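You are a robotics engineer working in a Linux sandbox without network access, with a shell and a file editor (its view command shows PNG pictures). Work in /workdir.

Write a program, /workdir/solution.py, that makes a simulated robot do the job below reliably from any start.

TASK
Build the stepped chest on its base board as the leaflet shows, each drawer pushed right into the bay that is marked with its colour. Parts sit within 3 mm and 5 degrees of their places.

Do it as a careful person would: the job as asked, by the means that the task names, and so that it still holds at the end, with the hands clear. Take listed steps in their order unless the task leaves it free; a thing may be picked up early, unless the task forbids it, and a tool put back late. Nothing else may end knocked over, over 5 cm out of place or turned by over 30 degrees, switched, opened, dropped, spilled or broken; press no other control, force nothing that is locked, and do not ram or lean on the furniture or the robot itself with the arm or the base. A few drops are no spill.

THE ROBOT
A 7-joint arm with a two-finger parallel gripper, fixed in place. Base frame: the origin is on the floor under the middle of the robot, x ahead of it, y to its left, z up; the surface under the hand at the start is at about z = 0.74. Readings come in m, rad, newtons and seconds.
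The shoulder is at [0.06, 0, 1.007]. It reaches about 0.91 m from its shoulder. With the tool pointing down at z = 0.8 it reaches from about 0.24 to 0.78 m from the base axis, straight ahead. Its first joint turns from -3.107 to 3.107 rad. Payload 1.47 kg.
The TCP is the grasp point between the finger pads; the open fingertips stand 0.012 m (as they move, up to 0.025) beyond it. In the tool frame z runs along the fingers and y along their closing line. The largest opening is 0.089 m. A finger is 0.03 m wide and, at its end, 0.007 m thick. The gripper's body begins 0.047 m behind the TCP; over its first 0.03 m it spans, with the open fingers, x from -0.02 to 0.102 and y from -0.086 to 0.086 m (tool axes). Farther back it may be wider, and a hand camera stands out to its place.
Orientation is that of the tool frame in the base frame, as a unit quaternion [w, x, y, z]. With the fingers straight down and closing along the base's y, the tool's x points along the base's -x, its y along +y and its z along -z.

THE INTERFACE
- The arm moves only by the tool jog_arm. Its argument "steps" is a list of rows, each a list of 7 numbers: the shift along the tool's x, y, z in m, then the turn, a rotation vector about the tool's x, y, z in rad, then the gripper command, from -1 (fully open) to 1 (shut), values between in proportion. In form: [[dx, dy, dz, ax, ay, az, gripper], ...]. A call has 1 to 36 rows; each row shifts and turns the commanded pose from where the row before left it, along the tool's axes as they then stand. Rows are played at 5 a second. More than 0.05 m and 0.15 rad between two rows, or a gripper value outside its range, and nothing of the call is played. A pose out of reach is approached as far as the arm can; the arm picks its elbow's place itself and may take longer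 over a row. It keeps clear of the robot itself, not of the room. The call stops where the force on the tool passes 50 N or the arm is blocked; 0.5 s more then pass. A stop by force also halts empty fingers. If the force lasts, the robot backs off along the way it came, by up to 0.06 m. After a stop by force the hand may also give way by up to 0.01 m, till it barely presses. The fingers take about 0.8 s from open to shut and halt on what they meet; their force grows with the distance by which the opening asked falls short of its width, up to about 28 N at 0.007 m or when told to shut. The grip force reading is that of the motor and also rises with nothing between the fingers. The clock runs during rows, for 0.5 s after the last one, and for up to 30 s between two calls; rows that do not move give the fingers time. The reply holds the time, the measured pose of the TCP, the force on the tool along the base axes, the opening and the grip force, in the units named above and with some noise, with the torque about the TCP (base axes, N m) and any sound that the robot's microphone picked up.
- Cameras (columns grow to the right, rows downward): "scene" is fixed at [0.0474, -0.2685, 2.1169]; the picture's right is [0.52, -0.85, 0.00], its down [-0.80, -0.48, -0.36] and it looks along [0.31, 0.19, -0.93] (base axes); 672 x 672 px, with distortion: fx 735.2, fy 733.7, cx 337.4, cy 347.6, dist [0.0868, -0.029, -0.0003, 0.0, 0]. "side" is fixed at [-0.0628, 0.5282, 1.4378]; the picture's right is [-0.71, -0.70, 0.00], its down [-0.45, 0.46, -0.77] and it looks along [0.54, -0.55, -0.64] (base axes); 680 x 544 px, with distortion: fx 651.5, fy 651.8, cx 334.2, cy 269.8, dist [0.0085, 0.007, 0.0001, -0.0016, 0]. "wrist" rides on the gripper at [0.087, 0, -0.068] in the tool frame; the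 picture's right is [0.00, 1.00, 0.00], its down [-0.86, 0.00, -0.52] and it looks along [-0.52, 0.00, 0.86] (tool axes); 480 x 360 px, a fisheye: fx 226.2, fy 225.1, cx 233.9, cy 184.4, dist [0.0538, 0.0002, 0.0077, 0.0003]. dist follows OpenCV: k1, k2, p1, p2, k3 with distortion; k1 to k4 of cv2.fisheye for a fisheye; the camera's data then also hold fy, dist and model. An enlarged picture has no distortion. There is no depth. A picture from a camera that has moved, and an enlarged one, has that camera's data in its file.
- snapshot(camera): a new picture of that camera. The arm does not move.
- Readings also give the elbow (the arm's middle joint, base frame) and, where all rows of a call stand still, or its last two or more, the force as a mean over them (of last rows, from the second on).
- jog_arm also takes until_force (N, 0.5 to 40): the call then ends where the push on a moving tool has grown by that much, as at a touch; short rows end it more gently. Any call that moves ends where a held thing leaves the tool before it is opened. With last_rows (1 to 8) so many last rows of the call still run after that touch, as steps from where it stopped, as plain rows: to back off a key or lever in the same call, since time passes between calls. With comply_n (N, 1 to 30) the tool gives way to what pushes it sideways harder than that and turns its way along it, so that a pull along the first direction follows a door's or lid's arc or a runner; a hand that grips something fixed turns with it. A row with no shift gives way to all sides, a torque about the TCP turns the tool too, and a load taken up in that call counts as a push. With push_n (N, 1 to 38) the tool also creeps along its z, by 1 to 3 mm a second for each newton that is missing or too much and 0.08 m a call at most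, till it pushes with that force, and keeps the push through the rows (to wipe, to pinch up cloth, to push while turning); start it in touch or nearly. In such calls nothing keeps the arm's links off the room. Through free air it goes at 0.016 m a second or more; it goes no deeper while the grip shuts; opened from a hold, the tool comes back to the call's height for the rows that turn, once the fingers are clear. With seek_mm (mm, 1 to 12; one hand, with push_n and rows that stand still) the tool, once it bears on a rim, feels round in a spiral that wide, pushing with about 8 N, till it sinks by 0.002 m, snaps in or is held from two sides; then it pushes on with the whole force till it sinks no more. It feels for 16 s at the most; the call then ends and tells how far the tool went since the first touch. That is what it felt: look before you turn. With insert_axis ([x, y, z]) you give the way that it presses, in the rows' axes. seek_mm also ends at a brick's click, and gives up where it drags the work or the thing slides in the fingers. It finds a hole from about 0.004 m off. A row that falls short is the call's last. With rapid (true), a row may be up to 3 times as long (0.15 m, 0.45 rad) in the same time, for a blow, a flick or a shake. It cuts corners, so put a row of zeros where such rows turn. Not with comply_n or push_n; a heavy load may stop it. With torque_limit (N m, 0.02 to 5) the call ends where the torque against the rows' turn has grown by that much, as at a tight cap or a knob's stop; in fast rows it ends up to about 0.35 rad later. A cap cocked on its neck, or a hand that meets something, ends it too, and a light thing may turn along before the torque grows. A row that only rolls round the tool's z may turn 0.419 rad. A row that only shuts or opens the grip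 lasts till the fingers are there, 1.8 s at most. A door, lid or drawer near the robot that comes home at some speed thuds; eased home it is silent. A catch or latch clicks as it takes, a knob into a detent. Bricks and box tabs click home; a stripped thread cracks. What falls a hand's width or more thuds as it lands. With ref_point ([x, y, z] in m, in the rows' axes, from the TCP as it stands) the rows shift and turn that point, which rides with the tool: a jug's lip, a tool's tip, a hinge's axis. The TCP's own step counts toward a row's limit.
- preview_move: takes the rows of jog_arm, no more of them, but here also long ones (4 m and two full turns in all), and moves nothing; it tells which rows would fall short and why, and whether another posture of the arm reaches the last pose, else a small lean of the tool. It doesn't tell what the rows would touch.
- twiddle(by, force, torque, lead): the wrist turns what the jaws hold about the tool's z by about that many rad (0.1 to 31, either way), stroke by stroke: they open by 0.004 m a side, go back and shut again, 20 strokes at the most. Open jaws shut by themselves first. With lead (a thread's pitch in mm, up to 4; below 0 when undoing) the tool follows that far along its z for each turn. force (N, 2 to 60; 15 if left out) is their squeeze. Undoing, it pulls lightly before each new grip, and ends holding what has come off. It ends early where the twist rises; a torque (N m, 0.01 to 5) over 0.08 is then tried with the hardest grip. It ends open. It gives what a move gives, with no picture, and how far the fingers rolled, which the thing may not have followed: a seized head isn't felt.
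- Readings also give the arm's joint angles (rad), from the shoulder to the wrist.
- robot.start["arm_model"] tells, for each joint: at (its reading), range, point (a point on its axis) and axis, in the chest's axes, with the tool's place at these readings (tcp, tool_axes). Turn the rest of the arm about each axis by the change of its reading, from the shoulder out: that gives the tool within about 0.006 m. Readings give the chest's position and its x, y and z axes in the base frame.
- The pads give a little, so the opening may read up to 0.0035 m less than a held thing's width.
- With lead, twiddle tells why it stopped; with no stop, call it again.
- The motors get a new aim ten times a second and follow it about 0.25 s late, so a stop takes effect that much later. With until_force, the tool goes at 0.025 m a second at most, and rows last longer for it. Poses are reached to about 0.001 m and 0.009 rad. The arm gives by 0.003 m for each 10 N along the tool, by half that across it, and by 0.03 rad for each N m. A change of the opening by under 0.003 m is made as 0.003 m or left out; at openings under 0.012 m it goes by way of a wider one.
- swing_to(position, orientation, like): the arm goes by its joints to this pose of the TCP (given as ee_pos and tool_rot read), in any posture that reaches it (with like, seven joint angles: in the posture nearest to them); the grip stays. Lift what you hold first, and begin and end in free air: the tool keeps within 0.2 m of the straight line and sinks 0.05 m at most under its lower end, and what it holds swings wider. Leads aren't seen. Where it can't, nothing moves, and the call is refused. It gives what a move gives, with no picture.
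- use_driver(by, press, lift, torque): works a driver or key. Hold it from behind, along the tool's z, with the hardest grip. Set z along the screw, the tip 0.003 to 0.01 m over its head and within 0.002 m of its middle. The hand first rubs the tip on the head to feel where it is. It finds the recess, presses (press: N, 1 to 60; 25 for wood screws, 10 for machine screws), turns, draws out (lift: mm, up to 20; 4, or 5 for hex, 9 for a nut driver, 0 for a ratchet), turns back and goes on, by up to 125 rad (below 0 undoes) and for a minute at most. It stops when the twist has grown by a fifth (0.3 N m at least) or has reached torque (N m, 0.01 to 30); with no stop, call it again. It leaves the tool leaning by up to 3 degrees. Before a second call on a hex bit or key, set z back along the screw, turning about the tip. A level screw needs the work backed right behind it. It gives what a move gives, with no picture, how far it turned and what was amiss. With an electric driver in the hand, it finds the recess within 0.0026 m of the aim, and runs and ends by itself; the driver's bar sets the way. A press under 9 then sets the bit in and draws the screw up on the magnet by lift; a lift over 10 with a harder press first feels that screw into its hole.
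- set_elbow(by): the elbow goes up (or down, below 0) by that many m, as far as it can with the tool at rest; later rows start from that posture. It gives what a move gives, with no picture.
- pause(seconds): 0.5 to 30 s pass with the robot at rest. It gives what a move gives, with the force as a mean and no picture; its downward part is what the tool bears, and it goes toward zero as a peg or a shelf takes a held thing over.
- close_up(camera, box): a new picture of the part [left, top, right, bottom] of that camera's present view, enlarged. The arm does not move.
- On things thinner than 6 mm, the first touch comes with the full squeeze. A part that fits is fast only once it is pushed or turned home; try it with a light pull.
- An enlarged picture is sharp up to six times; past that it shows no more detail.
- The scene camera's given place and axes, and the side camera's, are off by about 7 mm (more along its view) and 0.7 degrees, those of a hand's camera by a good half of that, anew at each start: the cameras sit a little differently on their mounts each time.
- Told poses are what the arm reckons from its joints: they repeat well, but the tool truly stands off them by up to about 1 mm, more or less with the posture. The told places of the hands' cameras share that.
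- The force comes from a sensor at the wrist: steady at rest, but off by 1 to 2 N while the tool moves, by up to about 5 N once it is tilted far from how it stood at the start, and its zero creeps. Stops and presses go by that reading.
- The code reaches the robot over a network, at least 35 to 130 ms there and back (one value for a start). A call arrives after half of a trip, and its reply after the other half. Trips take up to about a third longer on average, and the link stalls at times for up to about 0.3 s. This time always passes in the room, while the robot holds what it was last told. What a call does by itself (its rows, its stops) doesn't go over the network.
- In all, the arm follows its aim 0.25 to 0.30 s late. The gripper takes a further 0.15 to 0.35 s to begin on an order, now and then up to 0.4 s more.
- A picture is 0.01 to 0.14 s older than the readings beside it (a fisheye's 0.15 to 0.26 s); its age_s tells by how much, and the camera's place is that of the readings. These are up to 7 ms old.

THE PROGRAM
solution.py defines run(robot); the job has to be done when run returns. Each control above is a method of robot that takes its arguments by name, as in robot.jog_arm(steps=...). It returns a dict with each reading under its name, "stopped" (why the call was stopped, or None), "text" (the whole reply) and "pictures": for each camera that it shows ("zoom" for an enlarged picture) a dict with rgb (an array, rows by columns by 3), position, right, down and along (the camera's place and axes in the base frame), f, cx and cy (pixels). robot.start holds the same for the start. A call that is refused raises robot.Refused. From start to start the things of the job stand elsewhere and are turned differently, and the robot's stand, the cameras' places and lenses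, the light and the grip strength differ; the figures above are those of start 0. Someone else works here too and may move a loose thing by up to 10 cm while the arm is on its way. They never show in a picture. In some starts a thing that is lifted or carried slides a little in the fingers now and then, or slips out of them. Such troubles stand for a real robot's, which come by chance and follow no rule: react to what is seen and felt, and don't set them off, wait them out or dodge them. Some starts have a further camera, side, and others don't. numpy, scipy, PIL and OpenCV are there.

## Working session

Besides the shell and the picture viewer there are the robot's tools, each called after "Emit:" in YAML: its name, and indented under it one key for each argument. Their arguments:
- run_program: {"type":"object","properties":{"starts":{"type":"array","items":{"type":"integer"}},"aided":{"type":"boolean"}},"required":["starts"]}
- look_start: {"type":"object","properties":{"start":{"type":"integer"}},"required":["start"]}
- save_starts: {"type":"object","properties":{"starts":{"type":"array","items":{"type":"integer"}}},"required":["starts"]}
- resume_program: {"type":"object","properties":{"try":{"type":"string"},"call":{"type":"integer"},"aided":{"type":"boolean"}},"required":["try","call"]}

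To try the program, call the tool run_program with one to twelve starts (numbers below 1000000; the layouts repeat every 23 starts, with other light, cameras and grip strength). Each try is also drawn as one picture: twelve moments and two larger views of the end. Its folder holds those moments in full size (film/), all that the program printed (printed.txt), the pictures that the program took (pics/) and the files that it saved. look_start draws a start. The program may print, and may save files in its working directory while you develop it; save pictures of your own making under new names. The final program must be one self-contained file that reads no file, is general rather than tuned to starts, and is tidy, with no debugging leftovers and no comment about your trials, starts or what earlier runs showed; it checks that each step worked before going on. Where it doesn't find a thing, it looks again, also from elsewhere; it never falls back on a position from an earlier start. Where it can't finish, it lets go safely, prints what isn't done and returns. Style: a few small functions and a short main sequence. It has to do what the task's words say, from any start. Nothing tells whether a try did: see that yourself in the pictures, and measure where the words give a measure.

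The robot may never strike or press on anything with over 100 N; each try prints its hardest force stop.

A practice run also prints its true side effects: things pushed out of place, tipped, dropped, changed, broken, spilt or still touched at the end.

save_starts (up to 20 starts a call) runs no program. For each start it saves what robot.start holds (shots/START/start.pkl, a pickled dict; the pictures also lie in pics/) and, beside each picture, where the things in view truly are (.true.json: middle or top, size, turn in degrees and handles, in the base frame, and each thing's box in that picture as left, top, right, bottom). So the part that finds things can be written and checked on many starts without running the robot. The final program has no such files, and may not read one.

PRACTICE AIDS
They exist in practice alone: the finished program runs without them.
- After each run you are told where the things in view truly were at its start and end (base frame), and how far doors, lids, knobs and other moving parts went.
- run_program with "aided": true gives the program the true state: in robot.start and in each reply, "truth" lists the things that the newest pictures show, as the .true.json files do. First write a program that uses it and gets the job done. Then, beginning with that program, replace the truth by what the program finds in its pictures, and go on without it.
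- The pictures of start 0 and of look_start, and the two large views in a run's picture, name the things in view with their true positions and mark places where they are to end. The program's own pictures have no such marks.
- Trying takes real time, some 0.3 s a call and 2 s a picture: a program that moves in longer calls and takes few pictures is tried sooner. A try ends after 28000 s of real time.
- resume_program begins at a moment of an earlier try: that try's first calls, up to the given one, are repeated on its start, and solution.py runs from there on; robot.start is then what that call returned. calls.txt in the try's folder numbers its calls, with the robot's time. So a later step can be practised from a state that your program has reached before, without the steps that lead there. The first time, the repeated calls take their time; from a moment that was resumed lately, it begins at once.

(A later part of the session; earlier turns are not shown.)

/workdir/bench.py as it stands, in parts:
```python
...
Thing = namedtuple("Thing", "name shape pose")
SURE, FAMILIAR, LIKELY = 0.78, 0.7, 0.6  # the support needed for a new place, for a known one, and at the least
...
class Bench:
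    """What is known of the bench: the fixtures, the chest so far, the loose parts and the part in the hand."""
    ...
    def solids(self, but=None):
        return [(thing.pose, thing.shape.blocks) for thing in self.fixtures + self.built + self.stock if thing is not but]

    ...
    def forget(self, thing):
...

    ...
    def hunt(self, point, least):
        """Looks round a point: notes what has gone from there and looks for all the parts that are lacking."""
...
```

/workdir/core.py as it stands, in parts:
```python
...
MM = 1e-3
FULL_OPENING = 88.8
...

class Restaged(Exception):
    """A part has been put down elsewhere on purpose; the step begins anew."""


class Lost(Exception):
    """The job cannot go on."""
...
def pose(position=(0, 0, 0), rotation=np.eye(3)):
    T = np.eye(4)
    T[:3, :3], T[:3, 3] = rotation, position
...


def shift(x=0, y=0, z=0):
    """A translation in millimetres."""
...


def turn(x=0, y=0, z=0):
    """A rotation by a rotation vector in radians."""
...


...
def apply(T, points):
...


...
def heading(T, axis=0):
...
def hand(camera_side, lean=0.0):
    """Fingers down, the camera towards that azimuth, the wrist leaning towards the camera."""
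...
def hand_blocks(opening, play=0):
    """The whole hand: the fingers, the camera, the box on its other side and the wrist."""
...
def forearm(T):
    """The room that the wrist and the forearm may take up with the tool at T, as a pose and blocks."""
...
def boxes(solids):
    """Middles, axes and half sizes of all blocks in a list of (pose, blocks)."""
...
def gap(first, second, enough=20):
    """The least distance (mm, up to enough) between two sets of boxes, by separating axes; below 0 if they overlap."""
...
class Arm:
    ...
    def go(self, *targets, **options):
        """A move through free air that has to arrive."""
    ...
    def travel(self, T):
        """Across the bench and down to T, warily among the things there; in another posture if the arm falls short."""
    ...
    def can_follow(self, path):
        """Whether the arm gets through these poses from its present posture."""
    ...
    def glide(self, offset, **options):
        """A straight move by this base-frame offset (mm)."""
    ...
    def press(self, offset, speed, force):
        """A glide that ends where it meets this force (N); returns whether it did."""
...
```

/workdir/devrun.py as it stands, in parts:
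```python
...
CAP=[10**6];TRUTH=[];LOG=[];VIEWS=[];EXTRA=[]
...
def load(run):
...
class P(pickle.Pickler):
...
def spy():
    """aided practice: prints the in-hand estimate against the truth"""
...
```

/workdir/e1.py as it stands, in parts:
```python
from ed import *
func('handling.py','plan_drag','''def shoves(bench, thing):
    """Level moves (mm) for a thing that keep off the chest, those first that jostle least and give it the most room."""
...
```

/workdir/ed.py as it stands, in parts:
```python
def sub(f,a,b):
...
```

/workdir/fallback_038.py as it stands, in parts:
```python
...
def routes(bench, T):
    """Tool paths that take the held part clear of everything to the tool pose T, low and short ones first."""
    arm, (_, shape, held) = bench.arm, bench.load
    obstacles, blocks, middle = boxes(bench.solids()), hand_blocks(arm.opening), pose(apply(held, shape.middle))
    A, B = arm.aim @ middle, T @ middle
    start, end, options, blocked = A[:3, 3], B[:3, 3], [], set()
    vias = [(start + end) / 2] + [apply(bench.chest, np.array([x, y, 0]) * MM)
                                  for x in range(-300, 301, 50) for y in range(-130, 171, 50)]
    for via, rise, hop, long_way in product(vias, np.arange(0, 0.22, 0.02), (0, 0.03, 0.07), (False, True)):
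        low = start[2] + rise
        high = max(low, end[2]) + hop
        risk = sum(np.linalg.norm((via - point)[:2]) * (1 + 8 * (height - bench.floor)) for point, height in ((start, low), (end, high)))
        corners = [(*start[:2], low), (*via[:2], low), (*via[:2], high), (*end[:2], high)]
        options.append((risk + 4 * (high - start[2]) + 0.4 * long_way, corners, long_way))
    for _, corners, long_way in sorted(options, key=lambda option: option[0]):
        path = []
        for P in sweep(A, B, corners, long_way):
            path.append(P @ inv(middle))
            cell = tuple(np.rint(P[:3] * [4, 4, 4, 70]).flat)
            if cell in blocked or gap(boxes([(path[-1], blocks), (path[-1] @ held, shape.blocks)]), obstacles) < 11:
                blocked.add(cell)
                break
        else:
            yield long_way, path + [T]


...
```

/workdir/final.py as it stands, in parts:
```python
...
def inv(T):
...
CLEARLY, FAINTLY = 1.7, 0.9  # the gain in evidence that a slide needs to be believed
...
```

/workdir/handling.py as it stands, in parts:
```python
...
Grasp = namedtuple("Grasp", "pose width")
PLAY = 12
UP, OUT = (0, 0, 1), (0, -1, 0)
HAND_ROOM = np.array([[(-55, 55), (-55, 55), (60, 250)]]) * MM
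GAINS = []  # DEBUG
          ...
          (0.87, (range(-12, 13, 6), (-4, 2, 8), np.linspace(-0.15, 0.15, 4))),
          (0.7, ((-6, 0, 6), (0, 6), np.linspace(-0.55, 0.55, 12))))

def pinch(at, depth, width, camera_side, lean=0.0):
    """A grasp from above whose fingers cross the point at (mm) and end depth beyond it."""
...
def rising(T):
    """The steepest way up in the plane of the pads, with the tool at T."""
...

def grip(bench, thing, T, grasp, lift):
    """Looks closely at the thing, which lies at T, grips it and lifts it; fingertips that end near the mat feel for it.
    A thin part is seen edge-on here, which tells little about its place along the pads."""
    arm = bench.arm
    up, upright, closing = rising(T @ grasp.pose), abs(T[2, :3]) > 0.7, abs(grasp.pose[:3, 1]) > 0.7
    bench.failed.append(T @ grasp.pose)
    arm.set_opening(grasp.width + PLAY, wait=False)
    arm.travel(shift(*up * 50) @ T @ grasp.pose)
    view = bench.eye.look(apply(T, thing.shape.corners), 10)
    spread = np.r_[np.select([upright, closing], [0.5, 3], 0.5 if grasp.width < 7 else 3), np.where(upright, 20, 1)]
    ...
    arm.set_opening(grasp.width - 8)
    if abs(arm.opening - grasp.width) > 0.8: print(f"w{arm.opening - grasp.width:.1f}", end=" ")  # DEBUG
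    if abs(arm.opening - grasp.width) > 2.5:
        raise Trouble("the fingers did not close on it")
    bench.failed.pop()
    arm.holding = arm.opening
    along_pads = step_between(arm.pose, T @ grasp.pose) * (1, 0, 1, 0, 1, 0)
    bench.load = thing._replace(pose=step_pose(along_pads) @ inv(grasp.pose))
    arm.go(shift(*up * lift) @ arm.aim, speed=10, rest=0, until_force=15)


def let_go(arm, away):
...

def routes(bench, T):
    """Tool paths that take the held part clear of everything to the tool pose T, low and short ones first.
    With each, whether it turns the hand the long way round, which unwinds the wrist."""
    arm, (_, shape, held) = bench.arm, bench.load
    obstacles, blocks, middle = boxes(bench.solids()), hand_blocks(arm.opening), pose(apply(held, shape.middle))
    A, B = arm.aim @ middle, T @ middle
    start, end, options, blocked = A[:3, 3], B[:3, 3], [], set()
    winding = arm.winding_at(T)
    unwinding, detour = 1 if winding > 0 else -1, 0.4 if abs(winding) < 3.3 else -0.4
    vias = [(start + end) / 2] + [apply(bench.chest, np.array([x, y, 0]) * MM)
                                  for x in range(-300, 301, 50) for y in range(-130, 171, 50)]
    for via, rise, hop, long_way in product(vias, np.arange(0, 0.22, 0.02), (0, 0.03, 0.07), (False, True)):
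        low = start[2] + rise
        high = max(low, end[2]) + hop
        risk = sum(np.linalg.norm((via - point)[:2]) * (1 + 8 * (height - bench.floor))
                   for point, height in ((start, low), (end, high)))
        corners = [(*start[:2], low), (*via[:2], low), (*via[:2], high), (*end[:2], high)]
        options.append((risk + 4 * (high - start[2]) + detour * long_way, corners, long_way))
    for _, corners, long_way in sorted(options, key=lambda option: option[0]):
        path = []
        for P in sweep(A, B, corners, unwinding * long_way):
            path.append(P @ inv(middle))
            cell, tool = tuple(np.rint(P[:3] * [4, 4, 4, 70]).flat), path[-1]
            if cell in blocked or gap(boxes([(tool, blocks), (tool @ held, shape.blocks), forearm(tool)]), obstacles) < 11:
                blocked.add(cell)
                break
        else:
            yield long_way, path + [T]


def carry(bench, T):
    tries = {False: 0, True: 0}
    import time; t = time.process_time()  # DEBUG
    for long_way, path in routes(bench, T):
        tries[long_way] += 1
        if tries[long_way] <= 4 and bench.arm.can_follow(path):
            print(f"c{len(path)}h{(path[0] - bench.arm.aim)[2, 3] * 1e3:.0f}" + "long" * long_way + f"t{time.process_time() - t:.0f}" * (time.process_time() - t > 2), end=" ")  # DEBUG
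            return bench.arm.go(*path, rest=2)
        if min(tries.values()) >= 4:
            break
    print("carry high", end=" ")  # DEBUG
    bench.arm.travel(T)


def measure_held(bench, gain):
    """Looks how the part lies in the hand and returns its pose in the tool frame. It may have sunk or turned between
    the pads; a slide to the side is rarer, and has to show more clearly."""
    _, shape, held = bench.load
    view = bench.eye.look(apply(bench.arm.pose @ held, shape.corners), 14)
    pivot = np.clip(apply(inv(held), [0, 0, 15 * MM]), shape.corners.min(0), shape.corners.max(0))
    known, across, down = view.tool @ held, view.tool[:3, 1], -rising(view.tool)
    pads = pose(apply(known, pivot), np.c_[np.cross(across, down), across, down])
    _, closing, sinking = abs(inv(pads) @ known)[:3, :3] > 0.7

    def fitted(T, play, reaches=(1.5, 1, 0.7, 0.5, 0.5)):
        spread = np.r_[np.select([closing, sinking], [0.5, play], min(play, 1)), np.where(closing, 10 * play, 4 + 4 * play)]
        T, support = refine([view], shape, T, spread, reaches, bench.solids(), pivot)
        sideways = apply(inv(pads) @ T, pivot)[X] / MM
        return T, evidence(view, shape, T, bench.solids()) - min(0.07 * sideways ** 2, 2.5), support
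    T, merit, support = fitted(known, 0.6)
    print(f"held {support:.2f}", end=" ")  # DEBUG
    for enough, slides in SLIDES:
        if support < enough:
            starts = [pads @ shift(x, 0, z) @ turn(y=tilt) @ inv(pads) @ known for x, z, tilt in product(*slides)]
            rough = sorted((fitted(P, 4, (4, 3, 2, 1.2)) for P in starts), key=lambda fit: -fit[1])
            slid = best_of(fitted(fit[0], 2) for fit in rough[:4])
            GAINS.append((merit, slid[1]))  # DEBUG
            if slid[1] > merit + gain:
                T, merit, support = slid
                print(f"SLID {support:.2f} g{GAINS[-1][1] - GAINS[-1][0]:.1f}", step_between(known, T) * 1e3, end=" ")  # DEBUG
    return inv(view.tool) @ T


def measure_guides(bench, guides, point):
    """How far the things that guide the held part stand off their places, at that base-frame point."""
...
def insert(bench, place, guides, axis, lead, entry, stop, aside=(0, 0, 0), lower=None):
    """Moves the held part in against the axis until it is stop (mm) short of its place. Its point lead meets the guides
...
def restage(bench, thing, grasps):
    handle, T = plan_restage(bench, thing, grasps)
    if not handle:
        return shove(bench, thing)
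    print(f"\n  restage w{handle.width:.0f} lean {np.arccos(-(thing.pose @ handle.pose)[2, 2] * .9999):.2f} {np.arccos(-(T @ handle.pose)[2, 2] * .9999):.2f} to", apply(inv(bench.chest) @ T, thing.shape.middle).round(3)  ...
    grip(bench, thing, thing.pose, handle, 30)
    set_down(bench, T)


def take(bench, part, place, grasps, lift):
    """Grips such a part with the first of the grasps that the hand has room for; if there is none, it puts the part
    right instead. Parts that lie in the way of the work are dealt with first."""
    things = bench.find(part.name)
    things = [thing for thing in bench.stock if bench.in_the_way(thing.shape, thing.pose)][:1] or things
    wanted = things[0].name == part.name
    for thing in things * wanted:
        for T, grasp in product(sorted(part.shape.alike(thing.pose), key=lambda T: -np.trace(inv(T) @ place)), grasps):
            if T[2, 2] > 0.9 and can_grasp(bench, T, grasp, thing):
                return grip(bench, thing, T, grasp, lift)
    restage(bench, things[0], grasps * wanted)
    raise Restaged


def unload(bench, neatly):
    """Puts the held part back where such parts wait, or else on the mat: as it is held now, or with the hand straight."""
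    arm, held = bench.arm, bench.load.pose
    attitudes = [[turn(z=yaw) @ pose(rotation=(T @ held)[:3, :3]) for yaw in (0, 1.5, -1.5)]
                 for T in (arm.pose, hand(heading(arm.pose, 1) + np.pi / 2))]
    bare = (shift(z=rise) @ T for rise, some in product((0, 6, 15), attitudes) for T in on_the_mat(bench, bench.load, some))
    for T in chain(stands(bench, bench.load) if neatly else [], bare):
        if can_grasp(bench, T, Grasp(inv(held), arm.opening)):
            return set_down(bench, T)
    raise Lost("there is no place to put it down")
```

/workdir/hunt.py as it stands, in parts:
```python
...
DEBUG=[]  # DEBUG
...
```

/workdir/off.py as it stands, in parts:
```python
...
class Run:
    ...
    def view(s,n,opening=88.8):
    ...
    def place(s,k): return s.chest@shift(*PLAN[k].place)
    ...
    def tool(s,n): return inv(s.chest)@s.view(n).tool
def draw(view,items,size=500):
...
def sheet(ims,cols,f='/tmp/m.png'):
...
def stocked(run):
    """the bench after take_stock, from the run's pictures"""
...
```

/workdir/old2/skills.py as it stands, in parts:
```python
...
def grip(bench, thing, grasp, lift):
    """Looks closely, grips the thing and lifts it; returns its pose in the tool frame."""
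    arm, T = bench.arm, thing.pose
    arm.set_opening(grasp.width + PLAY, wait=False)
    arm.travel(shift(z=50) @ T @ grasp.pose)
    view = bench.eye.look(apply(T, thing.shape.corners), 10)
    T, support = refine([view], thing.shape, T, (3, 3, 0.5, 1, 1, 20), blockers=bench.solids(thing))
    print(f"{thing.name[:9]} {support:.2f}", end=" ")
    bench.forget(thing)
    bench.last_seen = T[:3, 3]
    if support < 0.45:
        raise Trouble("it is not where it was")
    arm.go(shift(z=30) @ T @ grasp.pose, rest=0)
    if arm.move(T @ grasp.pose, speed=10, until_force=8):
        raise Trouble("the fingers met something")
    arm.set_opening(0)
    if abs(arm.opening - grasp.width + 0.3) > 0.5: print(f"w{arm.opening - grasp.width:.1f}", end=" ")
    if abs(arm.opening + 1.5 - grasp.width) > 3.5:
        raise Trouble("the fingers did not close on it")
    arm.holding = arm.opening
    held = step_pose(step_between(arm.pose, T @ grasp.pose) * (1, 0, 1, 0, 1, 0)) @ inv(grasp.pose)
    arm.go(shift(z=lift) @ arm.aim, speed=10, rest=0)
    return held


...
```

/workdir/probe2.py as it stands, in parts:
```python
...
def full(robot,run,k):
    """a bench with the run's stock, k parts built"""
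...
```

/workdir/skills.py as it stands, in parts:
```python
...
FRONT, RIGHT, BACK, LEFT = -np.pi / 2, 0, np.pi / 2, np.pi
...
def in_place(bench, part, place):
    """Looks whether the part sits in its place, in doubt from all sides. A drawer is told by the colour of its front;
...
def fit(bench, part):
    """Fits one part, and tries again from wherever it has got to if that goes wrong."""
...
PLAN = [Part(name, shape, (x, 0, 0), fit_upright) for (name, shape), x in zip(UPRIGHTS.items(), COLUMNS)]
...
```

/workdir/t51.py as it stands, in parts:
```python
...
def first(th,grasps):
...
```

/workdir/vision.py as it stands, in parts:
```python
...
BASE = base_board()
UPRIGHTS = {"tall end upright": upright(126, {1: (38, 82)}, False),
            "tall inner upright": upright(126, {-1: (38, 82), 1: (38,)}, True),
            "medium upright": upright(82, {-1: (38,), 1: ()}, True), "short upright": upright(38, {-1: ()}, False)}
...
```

```bash
cd /workdir && sed -n 175,392p vision.py
```

```text
    for view in views:
        lens = np.array([[view.f, 0, view.centre[0]], [0, view.f, view.centre[1]], [0, 0, 1]])
        warp = lens @ inv(view.camera)[:3] @ to_base
        flat, seen = (cv2.warpPerspective(image, warp, size, flags=cv2.INTER_LINEAR | cv2.WARP_INVERSE_MAP)
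                      for image in (view.smooth[..., 0].copy(), view.clear()))
        seen = cv2.erode((seen > 0.99).astype(np.float32), np.ones((7, 7), np.uint8))
        slope = np.dstack(np.gradient(cv2.GaussianBlur(flat, (0, 0), 0.8)))[..., ::-1]
        field += slope * (seen / np.sqrt((slope ** 2).sum(-1) + 0.3 ** 2))[..., None]
        weight += seen
    field /= np.maximum(weight, 1)[..., None]
    light = -(np.gradient(field[..., 0], axis=1) + np.gradient(field[..., 1], axis=0))
    reach = int(np.linalg.norm(shape.corners[:, :2], axis=1).max() / grain) + 3
    grid = np.dstack(np.meshgrid(*[np.arange(-reach, reach + 1) * grain / MM] * 2))
    rim = sum(2 * (x1 - x0 + y1 - y0) for x0, x1, y0, y1, _ in shape.plan) * MM / grain
    best, yaws = np.zeros_like(light), np.zeros_like(light)
    for yaw in np.arange(-np.pi, 0 if Z in shape.twins else np.pi, 2.0 / reach):
        x, y = np.moveaxis(grid @ turn(z=yaw)[:2, :2], -1, 0)
        mask = sum(sign * np.clip(np.minimum(x - x0, x1 - x) * MM / grain + 0.5, 0, 1)
                   * np.clip(np.minimum(y - y0, y1 - y) * MM / grain + 0.5, 0, 1) for x0, x1, y0, y1, sign in shape.plan)
        score = cv2.filter2D(light, -1, np.minimum(mask, 1).astype(np.float32) / rim, borderType=cv2.BORDER_CONSTANT)
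        yaws[score > best] = yaw
        best = np.maximum(best, score)
    found = []
    for _ in range(count):
        row, column = np.unravel_index(best.argmax(), best.shape)
        place = [*(corner + np.array([column, row]) * grain), floor + shape.rest * MM]
        found.append((float(best[row, column]), pose(place) @ turn(z=yaws[row, column])))
        cv2.circle(best, (int(column), int(row)), int(20 * MM / grain), 0, -1)
    return found


def hidden(points, camera, blockers):
    """Which base-frame points lie behind one of the (pose, blocks) as seen from the camera's place."""
    behind = np.zeros(len(points), bool)
    for T, blocks in blockers:
        start = apply(inv(T), points)[:, None]
        ray = apply(inv(T), camera) - start + 1e-9
        low, high = (blocks[..., 0] + 0.45 * MM - start) / ray, (blocks[..., 1] - 0.45 * MM - start) / ray
        enter, leave = np.minimum(low, high).max(-1), np.maximum(low, high).min(-1)
        behind |= ((leave > enter) & (leave > 0) & (enter < 1)).any(1)
    return behind


def edge_points(view, shape, T, blockers):
    """Points along the shape's visible edges, with their pixels, the edges' directions and their edges' point counts."""
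    ends = view.pixels(apply(T, shape.edges))
    lengths = np.linalg.norm(ends[:, 1] - ends[:, 0], axis=1)
    counts = np.clip(lengths // 7 + (lengths > 5), 0, 60).astype(int)
    edge = np.repeat(np.arange(len(counts)), counts)
    share = np.concatenate([(np.arange(n) + 1) / (n + 1) for n in counts])[:, None]
    points = shape.edges[edge, 0] * (1 - share) + shape.edges[edge, 1] * share
    placed = apply(T, points)
    pixels = view.pixels(placed)
    run = view.pixels(placed + (shape.edges[edge, 1] - shape.edges[edge, 0]) @ T[:3, :3].T * 0.01) - pixels
    run /= np.linalg.norm(run, axis=1, keepdims=True) + 1e-9
    keep = view.inside(pixels) & ~hidden(placed, view.camera[:3, 3], [(T, shape.blocks), view.fingers(), *blockers])
    points, pixels, run, edge = points[keep], pixels[keep], run[keep], edge[keep]
    gap = pixels[:, None] - pixels
    across = abs(gap[..., 0] * run[:, 1] - gap[..., 1] * run[:, 0])
    crowded = (across < 3) & ((gap ** 2).sum(-1) < 64) & (abs(run @ run.T) > 0.9) & (edge[:, None] > edge)
    keep = ~crowded.any(1)
    return points[keep], pixels[keep], run[keep], np.bincount(edge[keep], minlength=1)[edge[keep]]


def nearest_edge(view, pixels, run, reach):
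    """Offset (px) to the clearest edge across each pixel, and that edge's strength.
    Blur spreads the light side of an edge over the dark one, which is allowed for."""
    normal = run[:, ::-1] * [-1, 1]
    across = np.arange(-np.ceil(reach.max()) - 1, np.ceil(reach.max()) + 1.1, 0.5)
    spots = (pixels[:, None, None] + normal[:, None, None] * across[:, None, None]
             + run[:, None, None] * np.arange(-3, 4)[:, None])
    profile = sample(view.smooth, spots).mean(2)
    slope = np.linalg.norm(profile[:, 2:] - profile[:, :-2], axis=-1)
    before, here, after, across = slope[:, :-2], slope[:, 1:-1], slope[:, 2:], across[2:-2]
    peaks = here * (here > before) * (here >= after) * (abs(across) <= reach[:, None])
    pick = np.arange(len(pixels)), (peaks * np.exp(-0.5 * (across / reach[:, None]) ** 2)).argmax(1)
    bend = np.minimum(before - 2 * here + after, -1e-6)[pick]
    offset, strength = across[pick[1]] + np.clip(0.25 * (before - after)[pick] / bend, -0.5, 0.5), peaks[pick]
    blur = np.clip(np.median((-0.25 * strength / bend)[strength >= np.median(strength)]) - 0.7, 0, 1.2)
    level = profile.sum(-1) + 1
    rise = ((level[:, 3:-1] - level[:, 1:-3]) / level[:, 2:-2])[pick]
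    return offset + np.clip(2.5 * blur * rise, -0.8, 0.8), strength, normal


def refine(views, shape, T, spread, reaches=(3, 2, 1.2, 0.7, 0.5, 0.5), blockers=(), pivot=(0, 0, 0)):
    """Fits the shape's edges to the pictures. spread: how far (mm, mrad) the pose may be off, about the pivot.
    Returns the pose and the share of its visible edges that the pictures bear out."""
    start, step, support = T @ pose(pivot), np.zeros(6), 0.0
    for reach in reaches:
        slopes, misses, strengths, counts = [], [], [], []
        for view in views:
            points, pixels, run, count = edge_points(view, shape, T, blockers)
            if len(points):
                to_camera = inv(view.camera) @ T
                scale = view.f / apply(to_camera, points)[:, 2] * MM
                offset, strength, normal = nearest_edge(view, pixels, run, np.maximum(reach * scale, 1.5))
                push = np.c_[normal, -(normal * (pixels - view.centre)).sum(1) / view.f] @ to_camera[:3, :3]
                slopes.append(np.c_[push, np.cross(points - pivot, push)])
                misses.append(offset / scale)
                strengths.append(strength)
                counts.append(count)
        if sum(map(len, misses)) < 12:
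            return T, 0.0
        J, miss, strength, count = map(np.concatenate, (slopes, misses, strengths, counts))
        change, stiffness = np.zeros(6), np.diag(1 / np.square(spread))
        worth = 1 / (0.25 ** 2 + count * 0.15 ** 2)
        for width in np.array([1, 0.5, 0.3, 0.3, 0.3]) * reach:
            left = miss - J @ change
            weight = worth * np.minimum(strength / 0.5, 1) ** 2 / (1 + (left / width) ** 2) ** 2
            change = np.linalg.solve((J.T * weight) @ J + stiffness, (J.T * weight) @ miss - stiffness @ step)
        step += change
        T = start @ step_pose(step * MM) @ inv(pose(pivot))
        support = float(np.average((strength > 0.15) & (abs(miss - J @ change) < 0.7 * reach), weights=worth))
    return T, support


def evidence(view, shape, T, blockers):
    """How clearly the picture shows the shape's edges: a sum over them, so that hiding faint edges gains nothing."""
    _, pixels, run, count = edge_points(view, shape, T, blockers)
    if len(pixels) < 12:
        return -np.inf
    offset, strength, _ = nearest_edge(view, pixels, run, np.full(len(pixels), 2))
    return ((np.minimum(strength, 1) * np.exp(-(offset / 1.5) ** 2) - 0.3) / (0.5 + count)).sum()


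def best_of(fits):
    return max(fits, key=lambda fit: fit[1])


FREE = (20, 20, 20, 50, 50, 100)
FLAT = (10, 10, 0.1, 0.5, 0.5, 100)


def find_base(arm, eye):
    """A first pose of the base board from high above, with the picture."""
    for y in (0, 0.25, -0.25):
        with suppress(Trouble):
            arm.travel(eye.viewpoint([0.52, y, 0.74], 0.47, hand(0, -0.42), 0.42))
        view = eye.look([[x, y + side, 0.74] for x in (0.3, 0.75) for side in (-0.27, 0, 0.27)], 0)
        T = search([view], BASE, 0.74, (0.52, y), 0.3)[0][1]
        T, support = refine([view], BASE, T, FREE, (6, 4, 3, 2, 1.2, 1.2))
        if support > 0.7:
            return T, view
    raise Trouble("the base board was not found")


def calibrate(arm, eye):
    """Measures the camera's mounting error from several sides of the base board; returns the board's pose."""
    base, view = find_base(arm, eye)
    sights = [(view, view.pixels(apply(base, BASE.edges[:, 0])))]
    stands = [(-1.6, 0.2, 0.35, -110), (-1.6, -0.5, 0.6, 110), (0, -0.5, 0.45, -130), (0, -0.5, 0.45, 130),
              (0, 0.2, 0.3, 0), (1.6, -0.5, 0.6, -110), (1.6, 0.2, 0.35, 110)]
    for side, lean, angle, aside in stands:
        level = hand(heading(base) + np.pi / 2 + side, lean)
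        arm.move(eye.viewpoint(base[:3, 3], 0.28, level, angle) @ shift(y=aside), rest=2)
        view = eye.look(apply(base, BASE.corners), 18)
        T = search([view], BASE, base[2, 3] - BASE_HEIGHT * MM, base[:2, 3], 0.16, grain=2 * MM)[0][1]
        T, support = refine([view], BASE, T, FREE, (6, 4, 3, 2, 1.2, 0.7, 0.5, 0.5))
        if support > 0.7:
            sights.append((view, view.pixels(apply(T, BASE.edges[:, 0]))))
    if len(sights) < 5:
        raise Trouble("the base board could not be measured")

    def level_base(x):
        return pose(base[:3, 3] + x[6:9] * MM) @ turn(z=heading(base) + x[9] * MM)

    def misses(x):
        points = apply(level_base(x), BASE.edges[:, 0])
        return np.concatenate([(view.pixels(points, view.told @ step_pose(x[:6] * MM)) - seen).ravel() * 270 / view.f
                               for view, seen in sights])
    x = least_squares(misses, np.zeros(10), loss="soft_l1", f_scale=0.3).x
    eye.error = step_pose(x[:6] * MM)
    return level_base(x)


def survey(arm, eye, base, offset=0.0):
    """Pictures of the whole bench from three places high above it."""
    views, floor = [], base[2, 3] - BASE_HEIGHT * MM
    sides = np.array([0.32, 0, -0.32]) * (1 if arm.pose[1, 3] > base[1, 3] else -1)
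    for y in base[1, 3] + sides + offset:
        x = base[0, 3] - 0.04
        with suppress(Trouble):
            arm.travel(eye.viewpoint([x, y, floor], 0.47, hand(0, -0.42), 0.42))
        for near, far in ((-0.2, 0.2), (0.08, 0.52)):
            views.append(eye.look([[x + a, y + b, floor] for a in (near, far) for b in (-0.25, 0, 0.25)], 0))
    return views


def colours(views, points):
    """For each view the shares of red, green and blue (per cent) at base-frame points; NaN where it does not show them."""
    shares = []
    for view in views:
        pixels = view.pixels(points)
        rgb = sample(view.smooth, pixels) ** 2
        shown = view.inside(pixels) & (sample(view.clear(), pixels) > 0.99)
        shares.append(np.where(shown[..., None], 100 * rgb / (rgb.sum(-1, keepdims=True) + 1e-6), np.nan))
    return np.array(shares)


def colour_along(views, T, start, end):
    """The usual colour along a line given in T's axes (mm)."""
    shares = colours(views, apply(T, np.linspace(start, end, 9) * MM)).reshape(-1, 3)
    shares = shares[~np.isnan(shares[:, 0])]
    return np.median(shares, axis=0) if len(shares) else np.zeros(3)


def is_bare(shares):
    """Where some view shows the prevailing colour, which is the mat's."""
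    return (np.linalg.norm(shares - np.nanmedian(shares.reshape(-1, 3), axis=0), axis=-1) < 4).any(0)


def free_spots(views, base):
    """Points on the bench with bare mat all round them."""
    grid = np.dstack(np.meshgrid(np.arange(-500, 500, 5), np.arange(-250, 200, 5), -BASE_HEIGHT))
    points = apply(base, grid * MM)
    bare = cv2.morphologyEx(is_bare(colours(views, points)).astype(np.uint8), cv2.MORPH_CLOSE, np.ones((3, 3), np.uint8))
    room = cv2.distanceTransform(np.pad(bare, 1), cv2.DIST_L2, 5)[1:-1, 1:-1] * 5
    return list(points[::8, ::8][room[::8, ::8] > 45])
```

```bash
cd /workdir && cat > t94.py <<'E'
import off,time
from off import *
R=Run('075_start91');b=Bench(R.arm,PLAN);b.__dict__.update(stocked('075_start91'));b.eye=R.eye
b.built=[Thing(PLAN[0].name,PLAN[0].shape,R.place(0))];b.stock=[t for t in b.stock if 'tall' not in t.name or 'panel' in t.name]
shape=PLAN[1].shape;ims=[]
v=R.view(184,20);print(inv(R.chest)@v.tool*1e3)
for yaw in (0,np.pi):
    T=R.place(1)@turn(z=yaw)@shift(z=26);held=inv(v.tool)@T;print(inv(held)*1e3)
    b.load=Thing('u',shape,held);b.arm.pose=v.tool;b.eye.look=lambda *a:v
    h=measure_held(b,CLEARLY);print()
    ims+=[draw(v,[(shape,T,[],(0,0,255)),(shape,v.tool@h,[],(0,255,0))])]
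v2=R.view(167,40);ims.append(draw(v2,[]));print(inv(R.chest)@v2.tool*1e3)
sheet(ims,3)
E
python3 t94.py
```

```text
[[-502.7    1.7  864.3  -41.8]
 [   0.2 1000.    -1.9    0.8]
 [-864.3   -0.8 -502.7  178.5]
 [   0.     0.     0.  1000. ]]
[[-502.7    1.7  864.3  -13.3]
 [   0.2 1000.    -1.9    0.8]
 [-864.3   -0.8 -502.7  152.5]
 [   0.     0.     0.  1000. ]]
held 0.29 
[[  502.7    -1.7  -864.3    13.3]
 [   -0.2 -1000.      1.9    -0.8]
 [ -864.3    -0.8  -502.7   152.5]
 [    0.      0.      0.   1000. ]]
held 0.38 SLID 0.50 g1.7 [-22.3   0.    4.1  -1.3 168.2  -2.9] 
[[ 979.2  -14.3  202.6 -203.7]
 [ -59.  -974.6  216.2   99.3]
 [ 194.4 -223.6 -955.1  104.2]
 [   0.     0.     0.  1000. ]]
```

View /tmp/m.png

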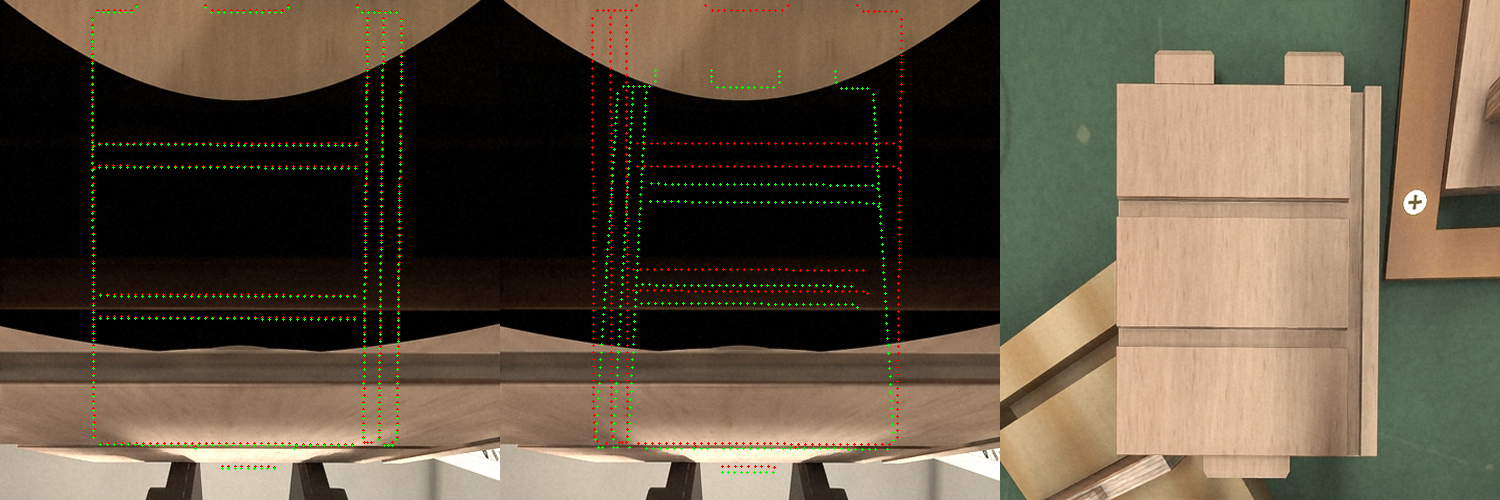

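```bash
cd /workdir && mkdir -p old6 && cp core.py vision.py hunt.py bench.py handling.py skills.py old6/ && cat ed.py && python3 - <<'E'
from ed import *
sub('core.py','''class Restaged(Exception):''','''class Unseen(Trouble):
    """The picture does not tell how the part lies in the hand."""


class Restaged(Exception):''')
H='handling.py'
sub(H,"(0.7, ((-6, 0, 6), (0, 6), np.linspace(-0.55, 0.55, 12))))","(0.7, ((-6, 0, 6), (0, 6, 12), np.linspace(-0.55, 0.55, 11))))")
sub(H,"def grip(bench, thing, T, grasp, lift):","def grip(bench, thing, T, grasp):")
sub(H,"which lies at T, grips it and lifts it; fingertips","which lies at T, and grips it; fingertips")
sub(H,'''    arm.go(shift(*up * lift) @ arm.aim, speed=10, rest=0, until_force=15)
''','''

def lift(arm, height):
    arm.go(shift(*rising(arm.aim) * height) @ arm.aim, speed=10, rest=0, until_force=15)
''')
sub(H,'''def routes(bench, T):
    """Tool paths that take the held part clear of everything to the tool pose T, low and short ones first.
    With each, whether it turns the hand the long way round, which unwinds the wrist."""
    arm, (_, shape, held) = bench.arm, bench.load
    obstacles, blocks, middle = boxes(bench.solids()), hand_blocks(arm.opening), pose(apply(held, shape.middle))
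''','''def laden_hand(bench, T, sunk=0):
    """The solids of the hand, the forearm and the held part with the tool at T, if the part has sunk that far (mm)."""
    _, shape, held = bench.load
    return [(T, hand_blocks(bench.arm.opening)), forearm(T)] + [(shift(z=-z) @ T @ held, shape.blocks) for z in {0, sunk}]


def routes(bench, T):
    """Tool paths that take the held part clear of everything to the tool pose T, low and short ones first.
    With each, whether it turns the hand the long way round, which unwinds the wrist."""
    arm, (_, shape, held) = bench.arm, bench.load
    obstacles, middle = boxes(bench.solids()), pose(apply(held, shape.middle))
''')
sub(H,'''            cell, tool = tuple(np.rint(P[:3] * [4, 4, 4, 70]).flat), path[-1]
            if cell in blocked or gap(boxes([(tool, blocks), (tool @ held, shape.blocks), forearm(tool)]), obstacles) < 11:
''','''            cell = tuple(np.rint(P[:3] * [4, 4, 4, 70]).flat)
            if cell in blocked or gap(boxes(laden_hand(bench, path[-1], SINKING)), obstacles) < 11:
''')
sub(H,'''def carry(bench, T):
    tries =''','''def best_route(bench, T):
    """The first of the routes that the arm can follow, or None."""
    tries =''')
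sub(H,'''            return bench.arm.go(*path, rest=2)
        if min(tries.values()) >= 4:
            break
    print("carry high", end=" ")  # DEBUG
    bench.arm.travel(T)
''','''            return path
        if min(tries.values()) >= 4:
            break
    print("carry high", end=" ")  # DEBUG
    return None


def carry(bench, T):
    """Takes the held part to the tool pose T. Since it may have sunk in the fingers, the last of the way down is felt."""
    arm, above = bench.arm, shift(z=SINKING) @ T
    path = best_route(bench, above)
    if path:
        arm.go(*path, rest=0)
    else:
        arm.travel(above)
    if arm.press((0, 0, -SINKING), 5, 3.5):
        print("touched", end=" ")  # DEBUG
        arm.glide((0, 0, SINKING), rest=2)


def tip_up(bench):
    """Stands the held upright up about its foot, which stays low, since it would droop if it were lifted lying.
    Returns whether there was room for that."""
    arm, (_, shape, held) = bench.arm, bench.load
    T = arm.aim @ held
    tilt = Rotation.align_vectors(UP, T[:3, Z])[0].as_rotvec()
    foot = apply(T, [0, 0, shape.corners[:, Z].min()])
    arc = [pose(foot) @ turn(*tilt * share) @ pose(-foot) @ arm.aim for share in np.linspace(0, 1, 13)]
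    for path in ([shift(z=rise) @ P for P in arc] for rise in (3, 12, 25)):
        if gap(boxes([solid for P in path[1:] for solid in laden_hand(bench, P)]), boxes(bench.solids())) > 1:
            print("tip", round((path[0] - arm.aim)[2, 3] / MM), end=" ")  # DEBUG
            if arm.can_follow(path):
                arm.go(*path, speed=15, rest=0)
                return True
    print("no tip", end=" ")  # DEBUG
    return False
''')
sub(H,"PLAY = 12\n","PLAY = 12\nSINKING = 10  # mm; how far a carried part is allowed to slide down in the fingers\n")
sub(H,'''    return inv(view.tool) @ T


def measure_guides''','''    if support < 0.45:
        raise Unseen("it is not seen in the hand")
    return inv(view.tool) @ T


def measure_guides''')
sub(H,'''    grip(bench, thing, thing.pose, handle, 30)
''','''    grip(bench, thing, thing.pose, handle)
    if not (thing.name in UPRIGHTS and T[2, Z] > 0.9 > thing.pose[2, Z] and tip_up(bench)):
        lift(bench.arm, 30)
''')
sub(H,"def take(bench, part, place, grasps, lift):","def take(bench, part, place, grasps, height):")
sub(H,'''    """Grips such a part with the first of the grasps that the hand has room for; if there is none, it puts the part
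    right instead.''','''    """Lifts such a part with the first of the grasps that the hand has room for; if there is none, it puts the part
    right instead.''')
sub(H,'''                return grip(bench, thing, T, grasp, lift)
''','''                grip(bench, thing, T, grasp)
                return lift(bench.arm, height)
''')
sub(H,'''def unload(bench, neatly):
    """Puts the held part back where such parts wait, or else on the mat: as it is held now, or with the hand straight."""
    arm, held = bench.arm, bench.load.pose
''','''def put_down_by_feel(bench):
    """Lowers the held part onto the most open place of the mat until it touches, and looks for it there."""
    arm, others = bench.arm, boxes(bench.solids()[1:])
    above = [pose(spot + [0, 0, 0.2]) @ hand(heading(arm.pose, 1) + np.pi / 2) for spot in bench.spots]
    above.sort(key=lambda T: -gap(boxes([(T, np.array([[(0, 0), (0, 0), (0, 0.2)]]))]), others, 150))
    arm.travel(next(filter(arm.reaches, above), above[0]))
    arm.press((0, 0, -175), 5, 2.5)
    let_go(arm, (0, 0, 60))
    bench.last_seen = arm.pose[:3, 3]
    bench.hunt(bench.last_seen, SURE)


def unload(bench, neatly):
    """Looks how the part now lies in the hand and puts it back where such parts wait, or else on the mat:
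    as it is held now, or with the hand straight."""
    arm = bench.arm
    arm.glide((0, 0, 20), rest=2, until_force=10)
    try:
        held = measure_held(bench, CLEARLY)
    except Unseen:
        return put_down_by_feel(bench)
    bench.load = bench.load._replace(pose=held)
''')
sub(H,'''    raise Lost("there is no place to put it down")''','''    return put_down_by_feel(bench)''')
E
python3 -c "import skills"; grep -n "grip(\|lift" handling.py skills.py bench.py devrun.py
```

```text
def sub(f,a,b):
    s=open('/workdir/'+f).read();assert s.count(a)==1,(f,a,s.count(a));open('/workdir/'+f,'w').write(s.replace(a,b))
def func(f,name,text):
    """replace a top-level function or a method"""
    import re
    s=open('/workdir/'+f).read()
    m=re.search(r'^( *)def '+name+r'\(.*?(?=\n+^(?! {%s}| *$))'%'5',s,re.S|re.M) if False else None
    lines=s.split('\n');i=[k for k,l in enumerate(lines) if l.lstrip().startswith('def '+name+'(')];assert len(i)==1,(name,i);i=i[0]
    ind=len(lines[i])-len(lines[i].lstrip());j=i+1
    while j<len(lines) and (not lines[j].strip() or len(lines[j])-len(lines[j].lstrip())>ind): j+=1
    while not lines[j-1].strip(): j-=1
    open('/workdir/'+f,'w').write('\n'.join(lines[:i]+text.strip('\n').split('\n')+lines[j:]))
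handling.py:87:def grip(bench, thing, T, grasp):
handling.py:126:def lift(arm, height):
handling.py:202:    """Stands the held upright up about its foot, which stays low, since it would droop if it were lifted lying.
handling.py:486:    grip(bench, thing, thing.pose, handle)
handling.py:488:        lift(bench.arm, 30)
handling.py:501:                grip(bench, thing, T, grasp)
handling.py:502:                return lift(bench.arm, height)
```

```bash
cd /workdir && cat > solution.py <<'E'
import sys
sys.path.insert(0,'/workdir')
from probe2 import *
import devrun,handling
@dev
def run(robot):
    b=full(robot,'075_start91',1)
    t=[t for t in b.stock if t.name=='tall inner upright'][0];b.forget(t)
    b.hunt(np.array([.4,-.13,.75]),SURE)
    devrun.spy()
    devrun.CAP[0]=robot.n+200
    fit(b,PLAN[1]);print('done',robot.n)
E
```

```text
(no output)
```

Emit:
resume_program:
  try: "075_start91"
  call: 342
  aided: true

```text
start 91: the program ran to its end; ended at 1311 s after 230 calls; force stops 0; side effects: chest upright is still touched; picture: runs/080_start91/film.png
truly, at the start (base frame, m): tall end upright middle [0.725, 0.121, 0.819], turned -61.0 degrees; tall inner upright middle [0.774, 0.032, 0.819], turned -61.0 degrees; medium upright middle [0.702, 0.163, 0.797], turned -61.0 degrees; short upright middle [0.749, 0.077, 0.775], turned -61.0 degrees; tall back panel middle [0.657, -0.42, 0.807], turned -96.0 degrees; medium back panel middle [0.664, -0.35, 0.787], turned -96.0 degrees; short back panel middle [0.65, -0.489, 0.775], turned -96.0 degrees; wide top board middle [0.392, 0.29, 0.764], turned -88.0 degrees; narrow top board middle [0.395, 0.186, 0.764], turned -88.0 degrees; narrow top board middle [0.398, 0.093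, 0.764], turned -88.0 degrees; crest strip middle [0.643, -0.559, 0.77], turned -96.0 degrees; blue chest drawer middle [0.548, -0.436, 0.758], turned 98.0 degrees; shelf board middle [0.504, 0.28, 0.763], turned -90.0 degrees; blue chest drawer middle [0.437, -0.307, 0.758], turned -109.0 degrees; shelf board middle [0.504, 0.195, 0.763], turned -90.0 degrees; blue chest drawer middle [0.393, -0.498, 0.758], turned -86.0 degrees
truly, at the end (base frame, m): tall end upright middle [0.566, -0.046, 0.82], turned -90.0 degrees; tall inner upright middle [0.566, -0.101, 0.835], turned -90.0 degrees; medium upright middle [0.702, 0.163, 0.797], turned -61.0 degrees; short upright middle [0.75, 0.078, 0.775], turned -62.0 degrees; tall back panel middle [0.657, -0.42, 0.807], turned -96.0 degrees; medium back panel middle [0.664, -0.35, 0.787], turned -96.0 degrees; short back panel middle [0.65, -0.489, 0.775], turned -96.0 degrees; wide top board middle [0.392, 0.29, 0.764], turned -88.0 degrees; narrow top board middle [0.395, 0.186, 0.764], turned -88.0 degrees; narrow top board middle [0.398, 0.093, 0.764], turned -86.0 degrees; crest strip middle [0.643, -0.559, 0.77], turned -96.0 degrees; blue chest drawer middle [0.548, -0.436, 0.758], turned 98.0 degrees; shelf board middle [0.504, 0.28, 0.763], turned -90.0 degrees; blue chest drawer middle [0.437, -0.307, 0.758], turned -109.0 degrees; shelf board middle [0.504, 0.195, 0.763], turned -90.0 degrees; blue chest drawer middle [0.393, -0.498, 0.758], turned -86.0 degrees
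```

```bash
cd /workdir; d=$(ls -d runs/08* | tail -1); cat $d/dbg.txt | cut -c1-600; sed -n 28,50p $d/trace.txt | cut -c1-170
cat > solution.py <<'E'
import sys
sys.path.insert(0,'/workdir')
from probe2 import *
import devrun,handling
@dev
def run(robot):
    b=full(robot,'075_start91',1)
    t=[t for t in b.stock if t.name=='tall inner upright'][0];b.forget(t)
    part=PLAN[1];lean=.18;top=part.shape.size[Z]-7.5
    g=pinch((0, -45 * lean, top), 18 - 6 * lean, 9, FRONT, lean)
    b.arm.grip=1-2*1/FULL_OPENING;b.arm.holding=b.arm.opening
    b.load=t._replace(pose=inv(g.pose));devrun.spy()
    devrun.CAP[0]=robot.n+150
    place=b.chest@shift(*part.place)
    insert(b, place, [Thing("base board", BASE, b.chest)], UP, (0, 0, -12), 12, -1.5)
    let_go(b.arm,(0,0,45));print(in_place(b,part,place))
E
```

```text
hunt0 0.85 exam 0.84 0.38 0.40 0.76 0.84 0.84 [  20. -171.  -11.] [1.0, -0.0, 0.0] flat 0.83 
  restage w30 lean 1.00 0.57 to [-26.  -0.  61.] [0. 0. 1.] @30 tall inne 0.86 tip 3 c20h40 held 0.44 SLID 0.89 g9.6 [-5.2 -0.4  0.1 -2.8 41.3 -0.1] < [ 0.2 -0.5  0.6] tilt 2 2.4 > held 0.89 < [-0.  -0.1  0.2] tilt 0 0.8 > left 17.5 [-0.  0.  0.] held 0.87 < [ 0.6 -0.3  0.3] tilt 0 1.1 > held 0.90 < [0.7 0.2 0.2] tilt 0 1.6 > left 17.0 [-0.  0.  0.] held 0.88 < [-0.  -0.3  0.4] tilt 0 1.3 > held 0.82 < [0.2 0.4 0.2] tilt 0 1.5 > left 17.4 [-0.  0.  0.] held 0.88 < [ 0.8 -0.2  0.3] tilt 0 1.0 > held 0.87 < [ 0.2 -0.5  0.2] tilt 0 0.9 > left 17.5 [-0.  0.  0.] held 0.90 < [ 0.3 -0.5  0.7] tilt 0

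!! tall inner upright: it did not go in @144 w30.0 [ -7.   0. 171.] held 0.86 < [ 0.3 -0.2 -0. ] tilt 0 2.9 > c3h0 held 0.88 < [ 0.9 -0.2  0.6] tilt 0 3.1 > held 0.89 < [ 0.5  0.4 -0. ] tilt 1 3.3 > left 17.5 [0. 0. 1.] held 0.89 < [ 0.7  0.2 -0.2] tilt 0 3.1 > held 0.88 < [ 0.7 -0.4  0.1] tilt 0 3.2 > left 17.6 [0. 0. 1.] held 0.88 < [ 0.2 -0.2  0.1] tilt 0 3.3 > held 0.89 < [ 0.3 -0.1  0.2] tilt 0 3.3 > left 17.5 [-0.  1.  0.] held 0.87 < [ 0.8 -0.2  0.4] tilt 0 3.3 > held 0.85 < [ 0.4 -0.3  0.1] tilt 0 3.5 > left 17.6 [-0.  0.  0.] held 0.86 < [ 0.2 -0.2  0.1] tilt 0 3.4 > held 0.84 < [ 0.3
39 jog_arm restage/grip/set_opening p[ 352.2 -221.9  766.4] q-1.00 0.50 -0.09 2.21 0.87 1.29 -2.79 w30.0 F[-0.2  0.4  0.3]   
40 every row is in reach
41 jog_arm take/restage/tip_up p[442.6 -67.3 904. ] q-0.56 0.07 0.65 2.19 -0.52 1.29 -0.70 w30.0 F[ 0.3 -0.9 -0.4]   
42 every row is in reach
43 jog_arm set_down/insert/carry p[ 561.  -128.7  943.5] q-0.71 0.43 0.31 1.59 0.35 1.45 0.92 w30.0 F[-0.2  0.1 -0.3]   
44 jog_arm set_down/insert/carry p[ 564.8 -123.3  938.6] q-0.71 0.38 0.30 1.70 0.41 1.35 1.00 w30.0 F[-0.2  0.3 -0.2]   
45 jog_arm carry/press/glide p[ 564.6 -123.   928.5] q-0.70 0.39 0.29 1.71 0.41 1.32 0.99 w30.0 F[-0.2  0.3 -0.4]   
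48 jog_arm set_down/insert/line_up p[ 565.1 -121.7  925.5] q-0.68 0.37 0.29 1.74 0.39 1.29 1.01 w30.0 F[-0.2  0.2 -0.4]   
49 jog_arm insert/line_up/settle p[ 565.1 -121.6  919.8] q-0.68 0.38 0.29 1.74 0.39 1.28 1.00 w30.0 F[-0.2  0.2  0.6] stopped in row 4: the force on the tool changed by a
51 jog_arm insert/press/glide p[ 565.2 -121.8  919.8] q-0.68 0.38 0.29 1.74 0.39 1.27 1.00 w30.0 F[-0.1  0.2  0.5] stopped in row 4: the force on the tool changed by as m
52 jog_arm set_down/insert/glide p[ 565.4 -122.1  923.7] q-0.68 0.38 0.29 1.74 0.39 1.28 1.00 w30.0 F[-0.2  0.4 -0.6]   
53 jog_arm restage/set_down/insert p[ 565.7 -122.7  929.5] q-0.68 0.38 0.29 1.72 0.39 1.31 1.01 w30.0 F[-0.2  0.3 -0.5]   
56 jog_arm set_down/insert/line_up p[ 565.2 -121.8  925.7] q-0.68 0.38 0.29 1.73 0.39 1.30 1.01 w30.0 F[-0.1  0.1 -0.4]   
57 jog_arm insert/line_up/settle p[ 565.5 -122.   919.7] q-0.68 0.39 0.28 1.73 0.40 1.28 1.00 w30.0 F[-1.1  0.3  3.1]   
58 jog_arm insert/line_up/settle p[ 565.  -121.3  919.5] q-0.68 0.38 0.28 1.75 0.40 1.27 1.00 w30.0 F[-1.4  0.4  4.2]   
60 jog_arm insert/press/glide p[ 565.  -121.6  919.3] q-0.68 0.38 0.28 1.75 0.40 1.27 1.00 w30.0 F[-0.3  0.4  0.4] stopped in row 4: the force on the tool changed by as m
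61 jog_arm set_down/insert/glide p[ 564.5 -121.2  924.1] q-0.68 0.36 0.28 1.75 0.40 1.27 1.00 w30.0 F[-0.2  0.1 -0.5]   
62 jog_arm restage/set_down/insert p[ 564.9 -122.5  929.4] q-0.68 0.36 0.28 1.74 0.40 1.29 1.00 w30.0 F[-0.3  0.2 -0.5]   
65 jog_arm set_down/insert/line_up p[ 563.1 -122.   925.6] q-0.68 0.36 0.28 1.75 0.40 1.28 1.00 w30.0 F[-0.1  0.  -0.1]   
66 jog_arm insert/line_up/settle p[ 563.5 -121.4  919.5] q-0.68 0.36 0.28 1.76 0.40 1.26 1.00 w30.0 F[-0.3  0.3  0.5] stopped in row 4: the force on the tool changed by a
68 jog_arm insert/press/glide p[ 563.5 -121.6  919.5] q-0.68 0.36 0.28 1.76 0.40 1.26 1.00 w30.0 F[-0.2  0.5  0.5] stopped in row 4: the force on the tool changed by as m
69 jog_arm set_down/insert/glide p[ 563.5 -121.6  923.4] q-0.68 0.36 0.28 1.75 0.40 1.27 1.00 w30.0 F[-0.3  0.3 -0.5]   
70 jog_arm restage/set_down/insert p[ 565.2 -122.6  929.3] q-0.68 0.37 0.28 1.73 0.40 1.30 1.00 w30.0 F[-0.3  0.2 -0.6]   
```

Emit:
resume_program:
  try: "075_start91"
  call: 96
  aided: true

```text
start 91: the program ran to its end; ended at 150 s after 2 calls; force stops 0; side effects: chest upright is still touched; picture: runs/081_start91/film.png
truly, at the start (base frame, m): tall end upright middle [0.725, 0.121, 0.819], turned -61.0 degrees; tall inner upright middle [0.774, 0.032, 0.819], turned -61.0 degrees; medium upright middle [0.702, 0.163, 0.797], turned -61.0 degrees; short upright middle [0.749, 0.077, 0.775], turned -61.0 degrees; tall back panel middle [0.657, -0.42, 0.807], turned -96.0 degrees; medium back panel middle [0.664, -0.35, 0.787], turned -96.0 degrees; short back panel middle [0.65, -0.489, 0.775], turned -96.0 degrees; wide top board middle [0.392, 0.29, 0.764], turned -88.0 degrees; narrow top board middle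 [0.395, 0.186, 0.764], turned -88.0 degrees; narrow top board middle [0.398, 0.093, 0.764], turned -88.0 degrees; crest strip middle [0.643, -0.559, 0.77], turned -96.0 degrees; blue chest drawer middle [0.548, -0.436, 0.758], turned 98.0 degrees; shelf board middle [0.504, 0.28, 0.763], turned -90.0 degrees; blue chest drawer middle [0.437, -0.307, 0.758], turned -109.0 degrees; shelf board middle [0.504, 0.195, 0.763], turned -90.0 degrees; blue chest drawer middle [0.393, -0.498, 0.758], turned -86.0 degrees
truly, at the end (base frame, m): tall end upright middle [0.565, -0.044, 0.819], turned -90.0 degrees; tall inner upright middle [0.575, -0.1, 0.835], turned -90.0 degrees; medium upright middle [0.702, 0.163, 0.797], turned -61.0 degrees; short upright middle [0.749, 0.077, 0.775], turned -61.0 degrees; tall back panel middle [0.657, -0.42, 0.807], turned -96.0 degrees; medium back panel middle [0.664, -0.35, 0.787], turned -96.0 degrees; short back panel middle [0.65, -0.489, 0.775], turned -96.0 degrees; wide top board middle [0.392, 0.29, 0.764], turned -88.0 degrees; narrow top board middle [0.395, 0.186, 0.764], turned -88.0 degrees; narrow top board middle [0.398, 0.093, 0.764], turned -88.0 degrees; crest strip middle [0.643, -0.559, 0.77], turned -96.0 degrees; blue chest drawer middle [0.548, -0.436, 0.758], turned 98.0 degrees; shelf board middle [0.504, 0.28, 0.763], turned -90.0 degrees; blue chest drawer middle [0.437, -0.307, 0.758], turned -109.0 degrees; shelf board middle [0.504, 0.195, 0.763], turned -90.0 degrees; blue chest drawer middle [0.393, -0.498, 0.758], turned -86.0 degrees
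```

```bash
cd /workdir && cp fallback_075.py solution.py; d=$(ls -d runs/08* | tail -1); cat $d/dbg.txt | cut -c1-600; cat $d/trace.txt | cut -c1-170 | head -30
```

```text
c3h20 TROUBLE the arm fell short
1 every row is in reach
2 jog_arm run/insert/carry p[ 554.8 -100.9  922.7] q0.66 0.08 -0.89 2.16 0.14 0.76 2.83 w9.4 F[-0.3  0.  -0.5]   
```

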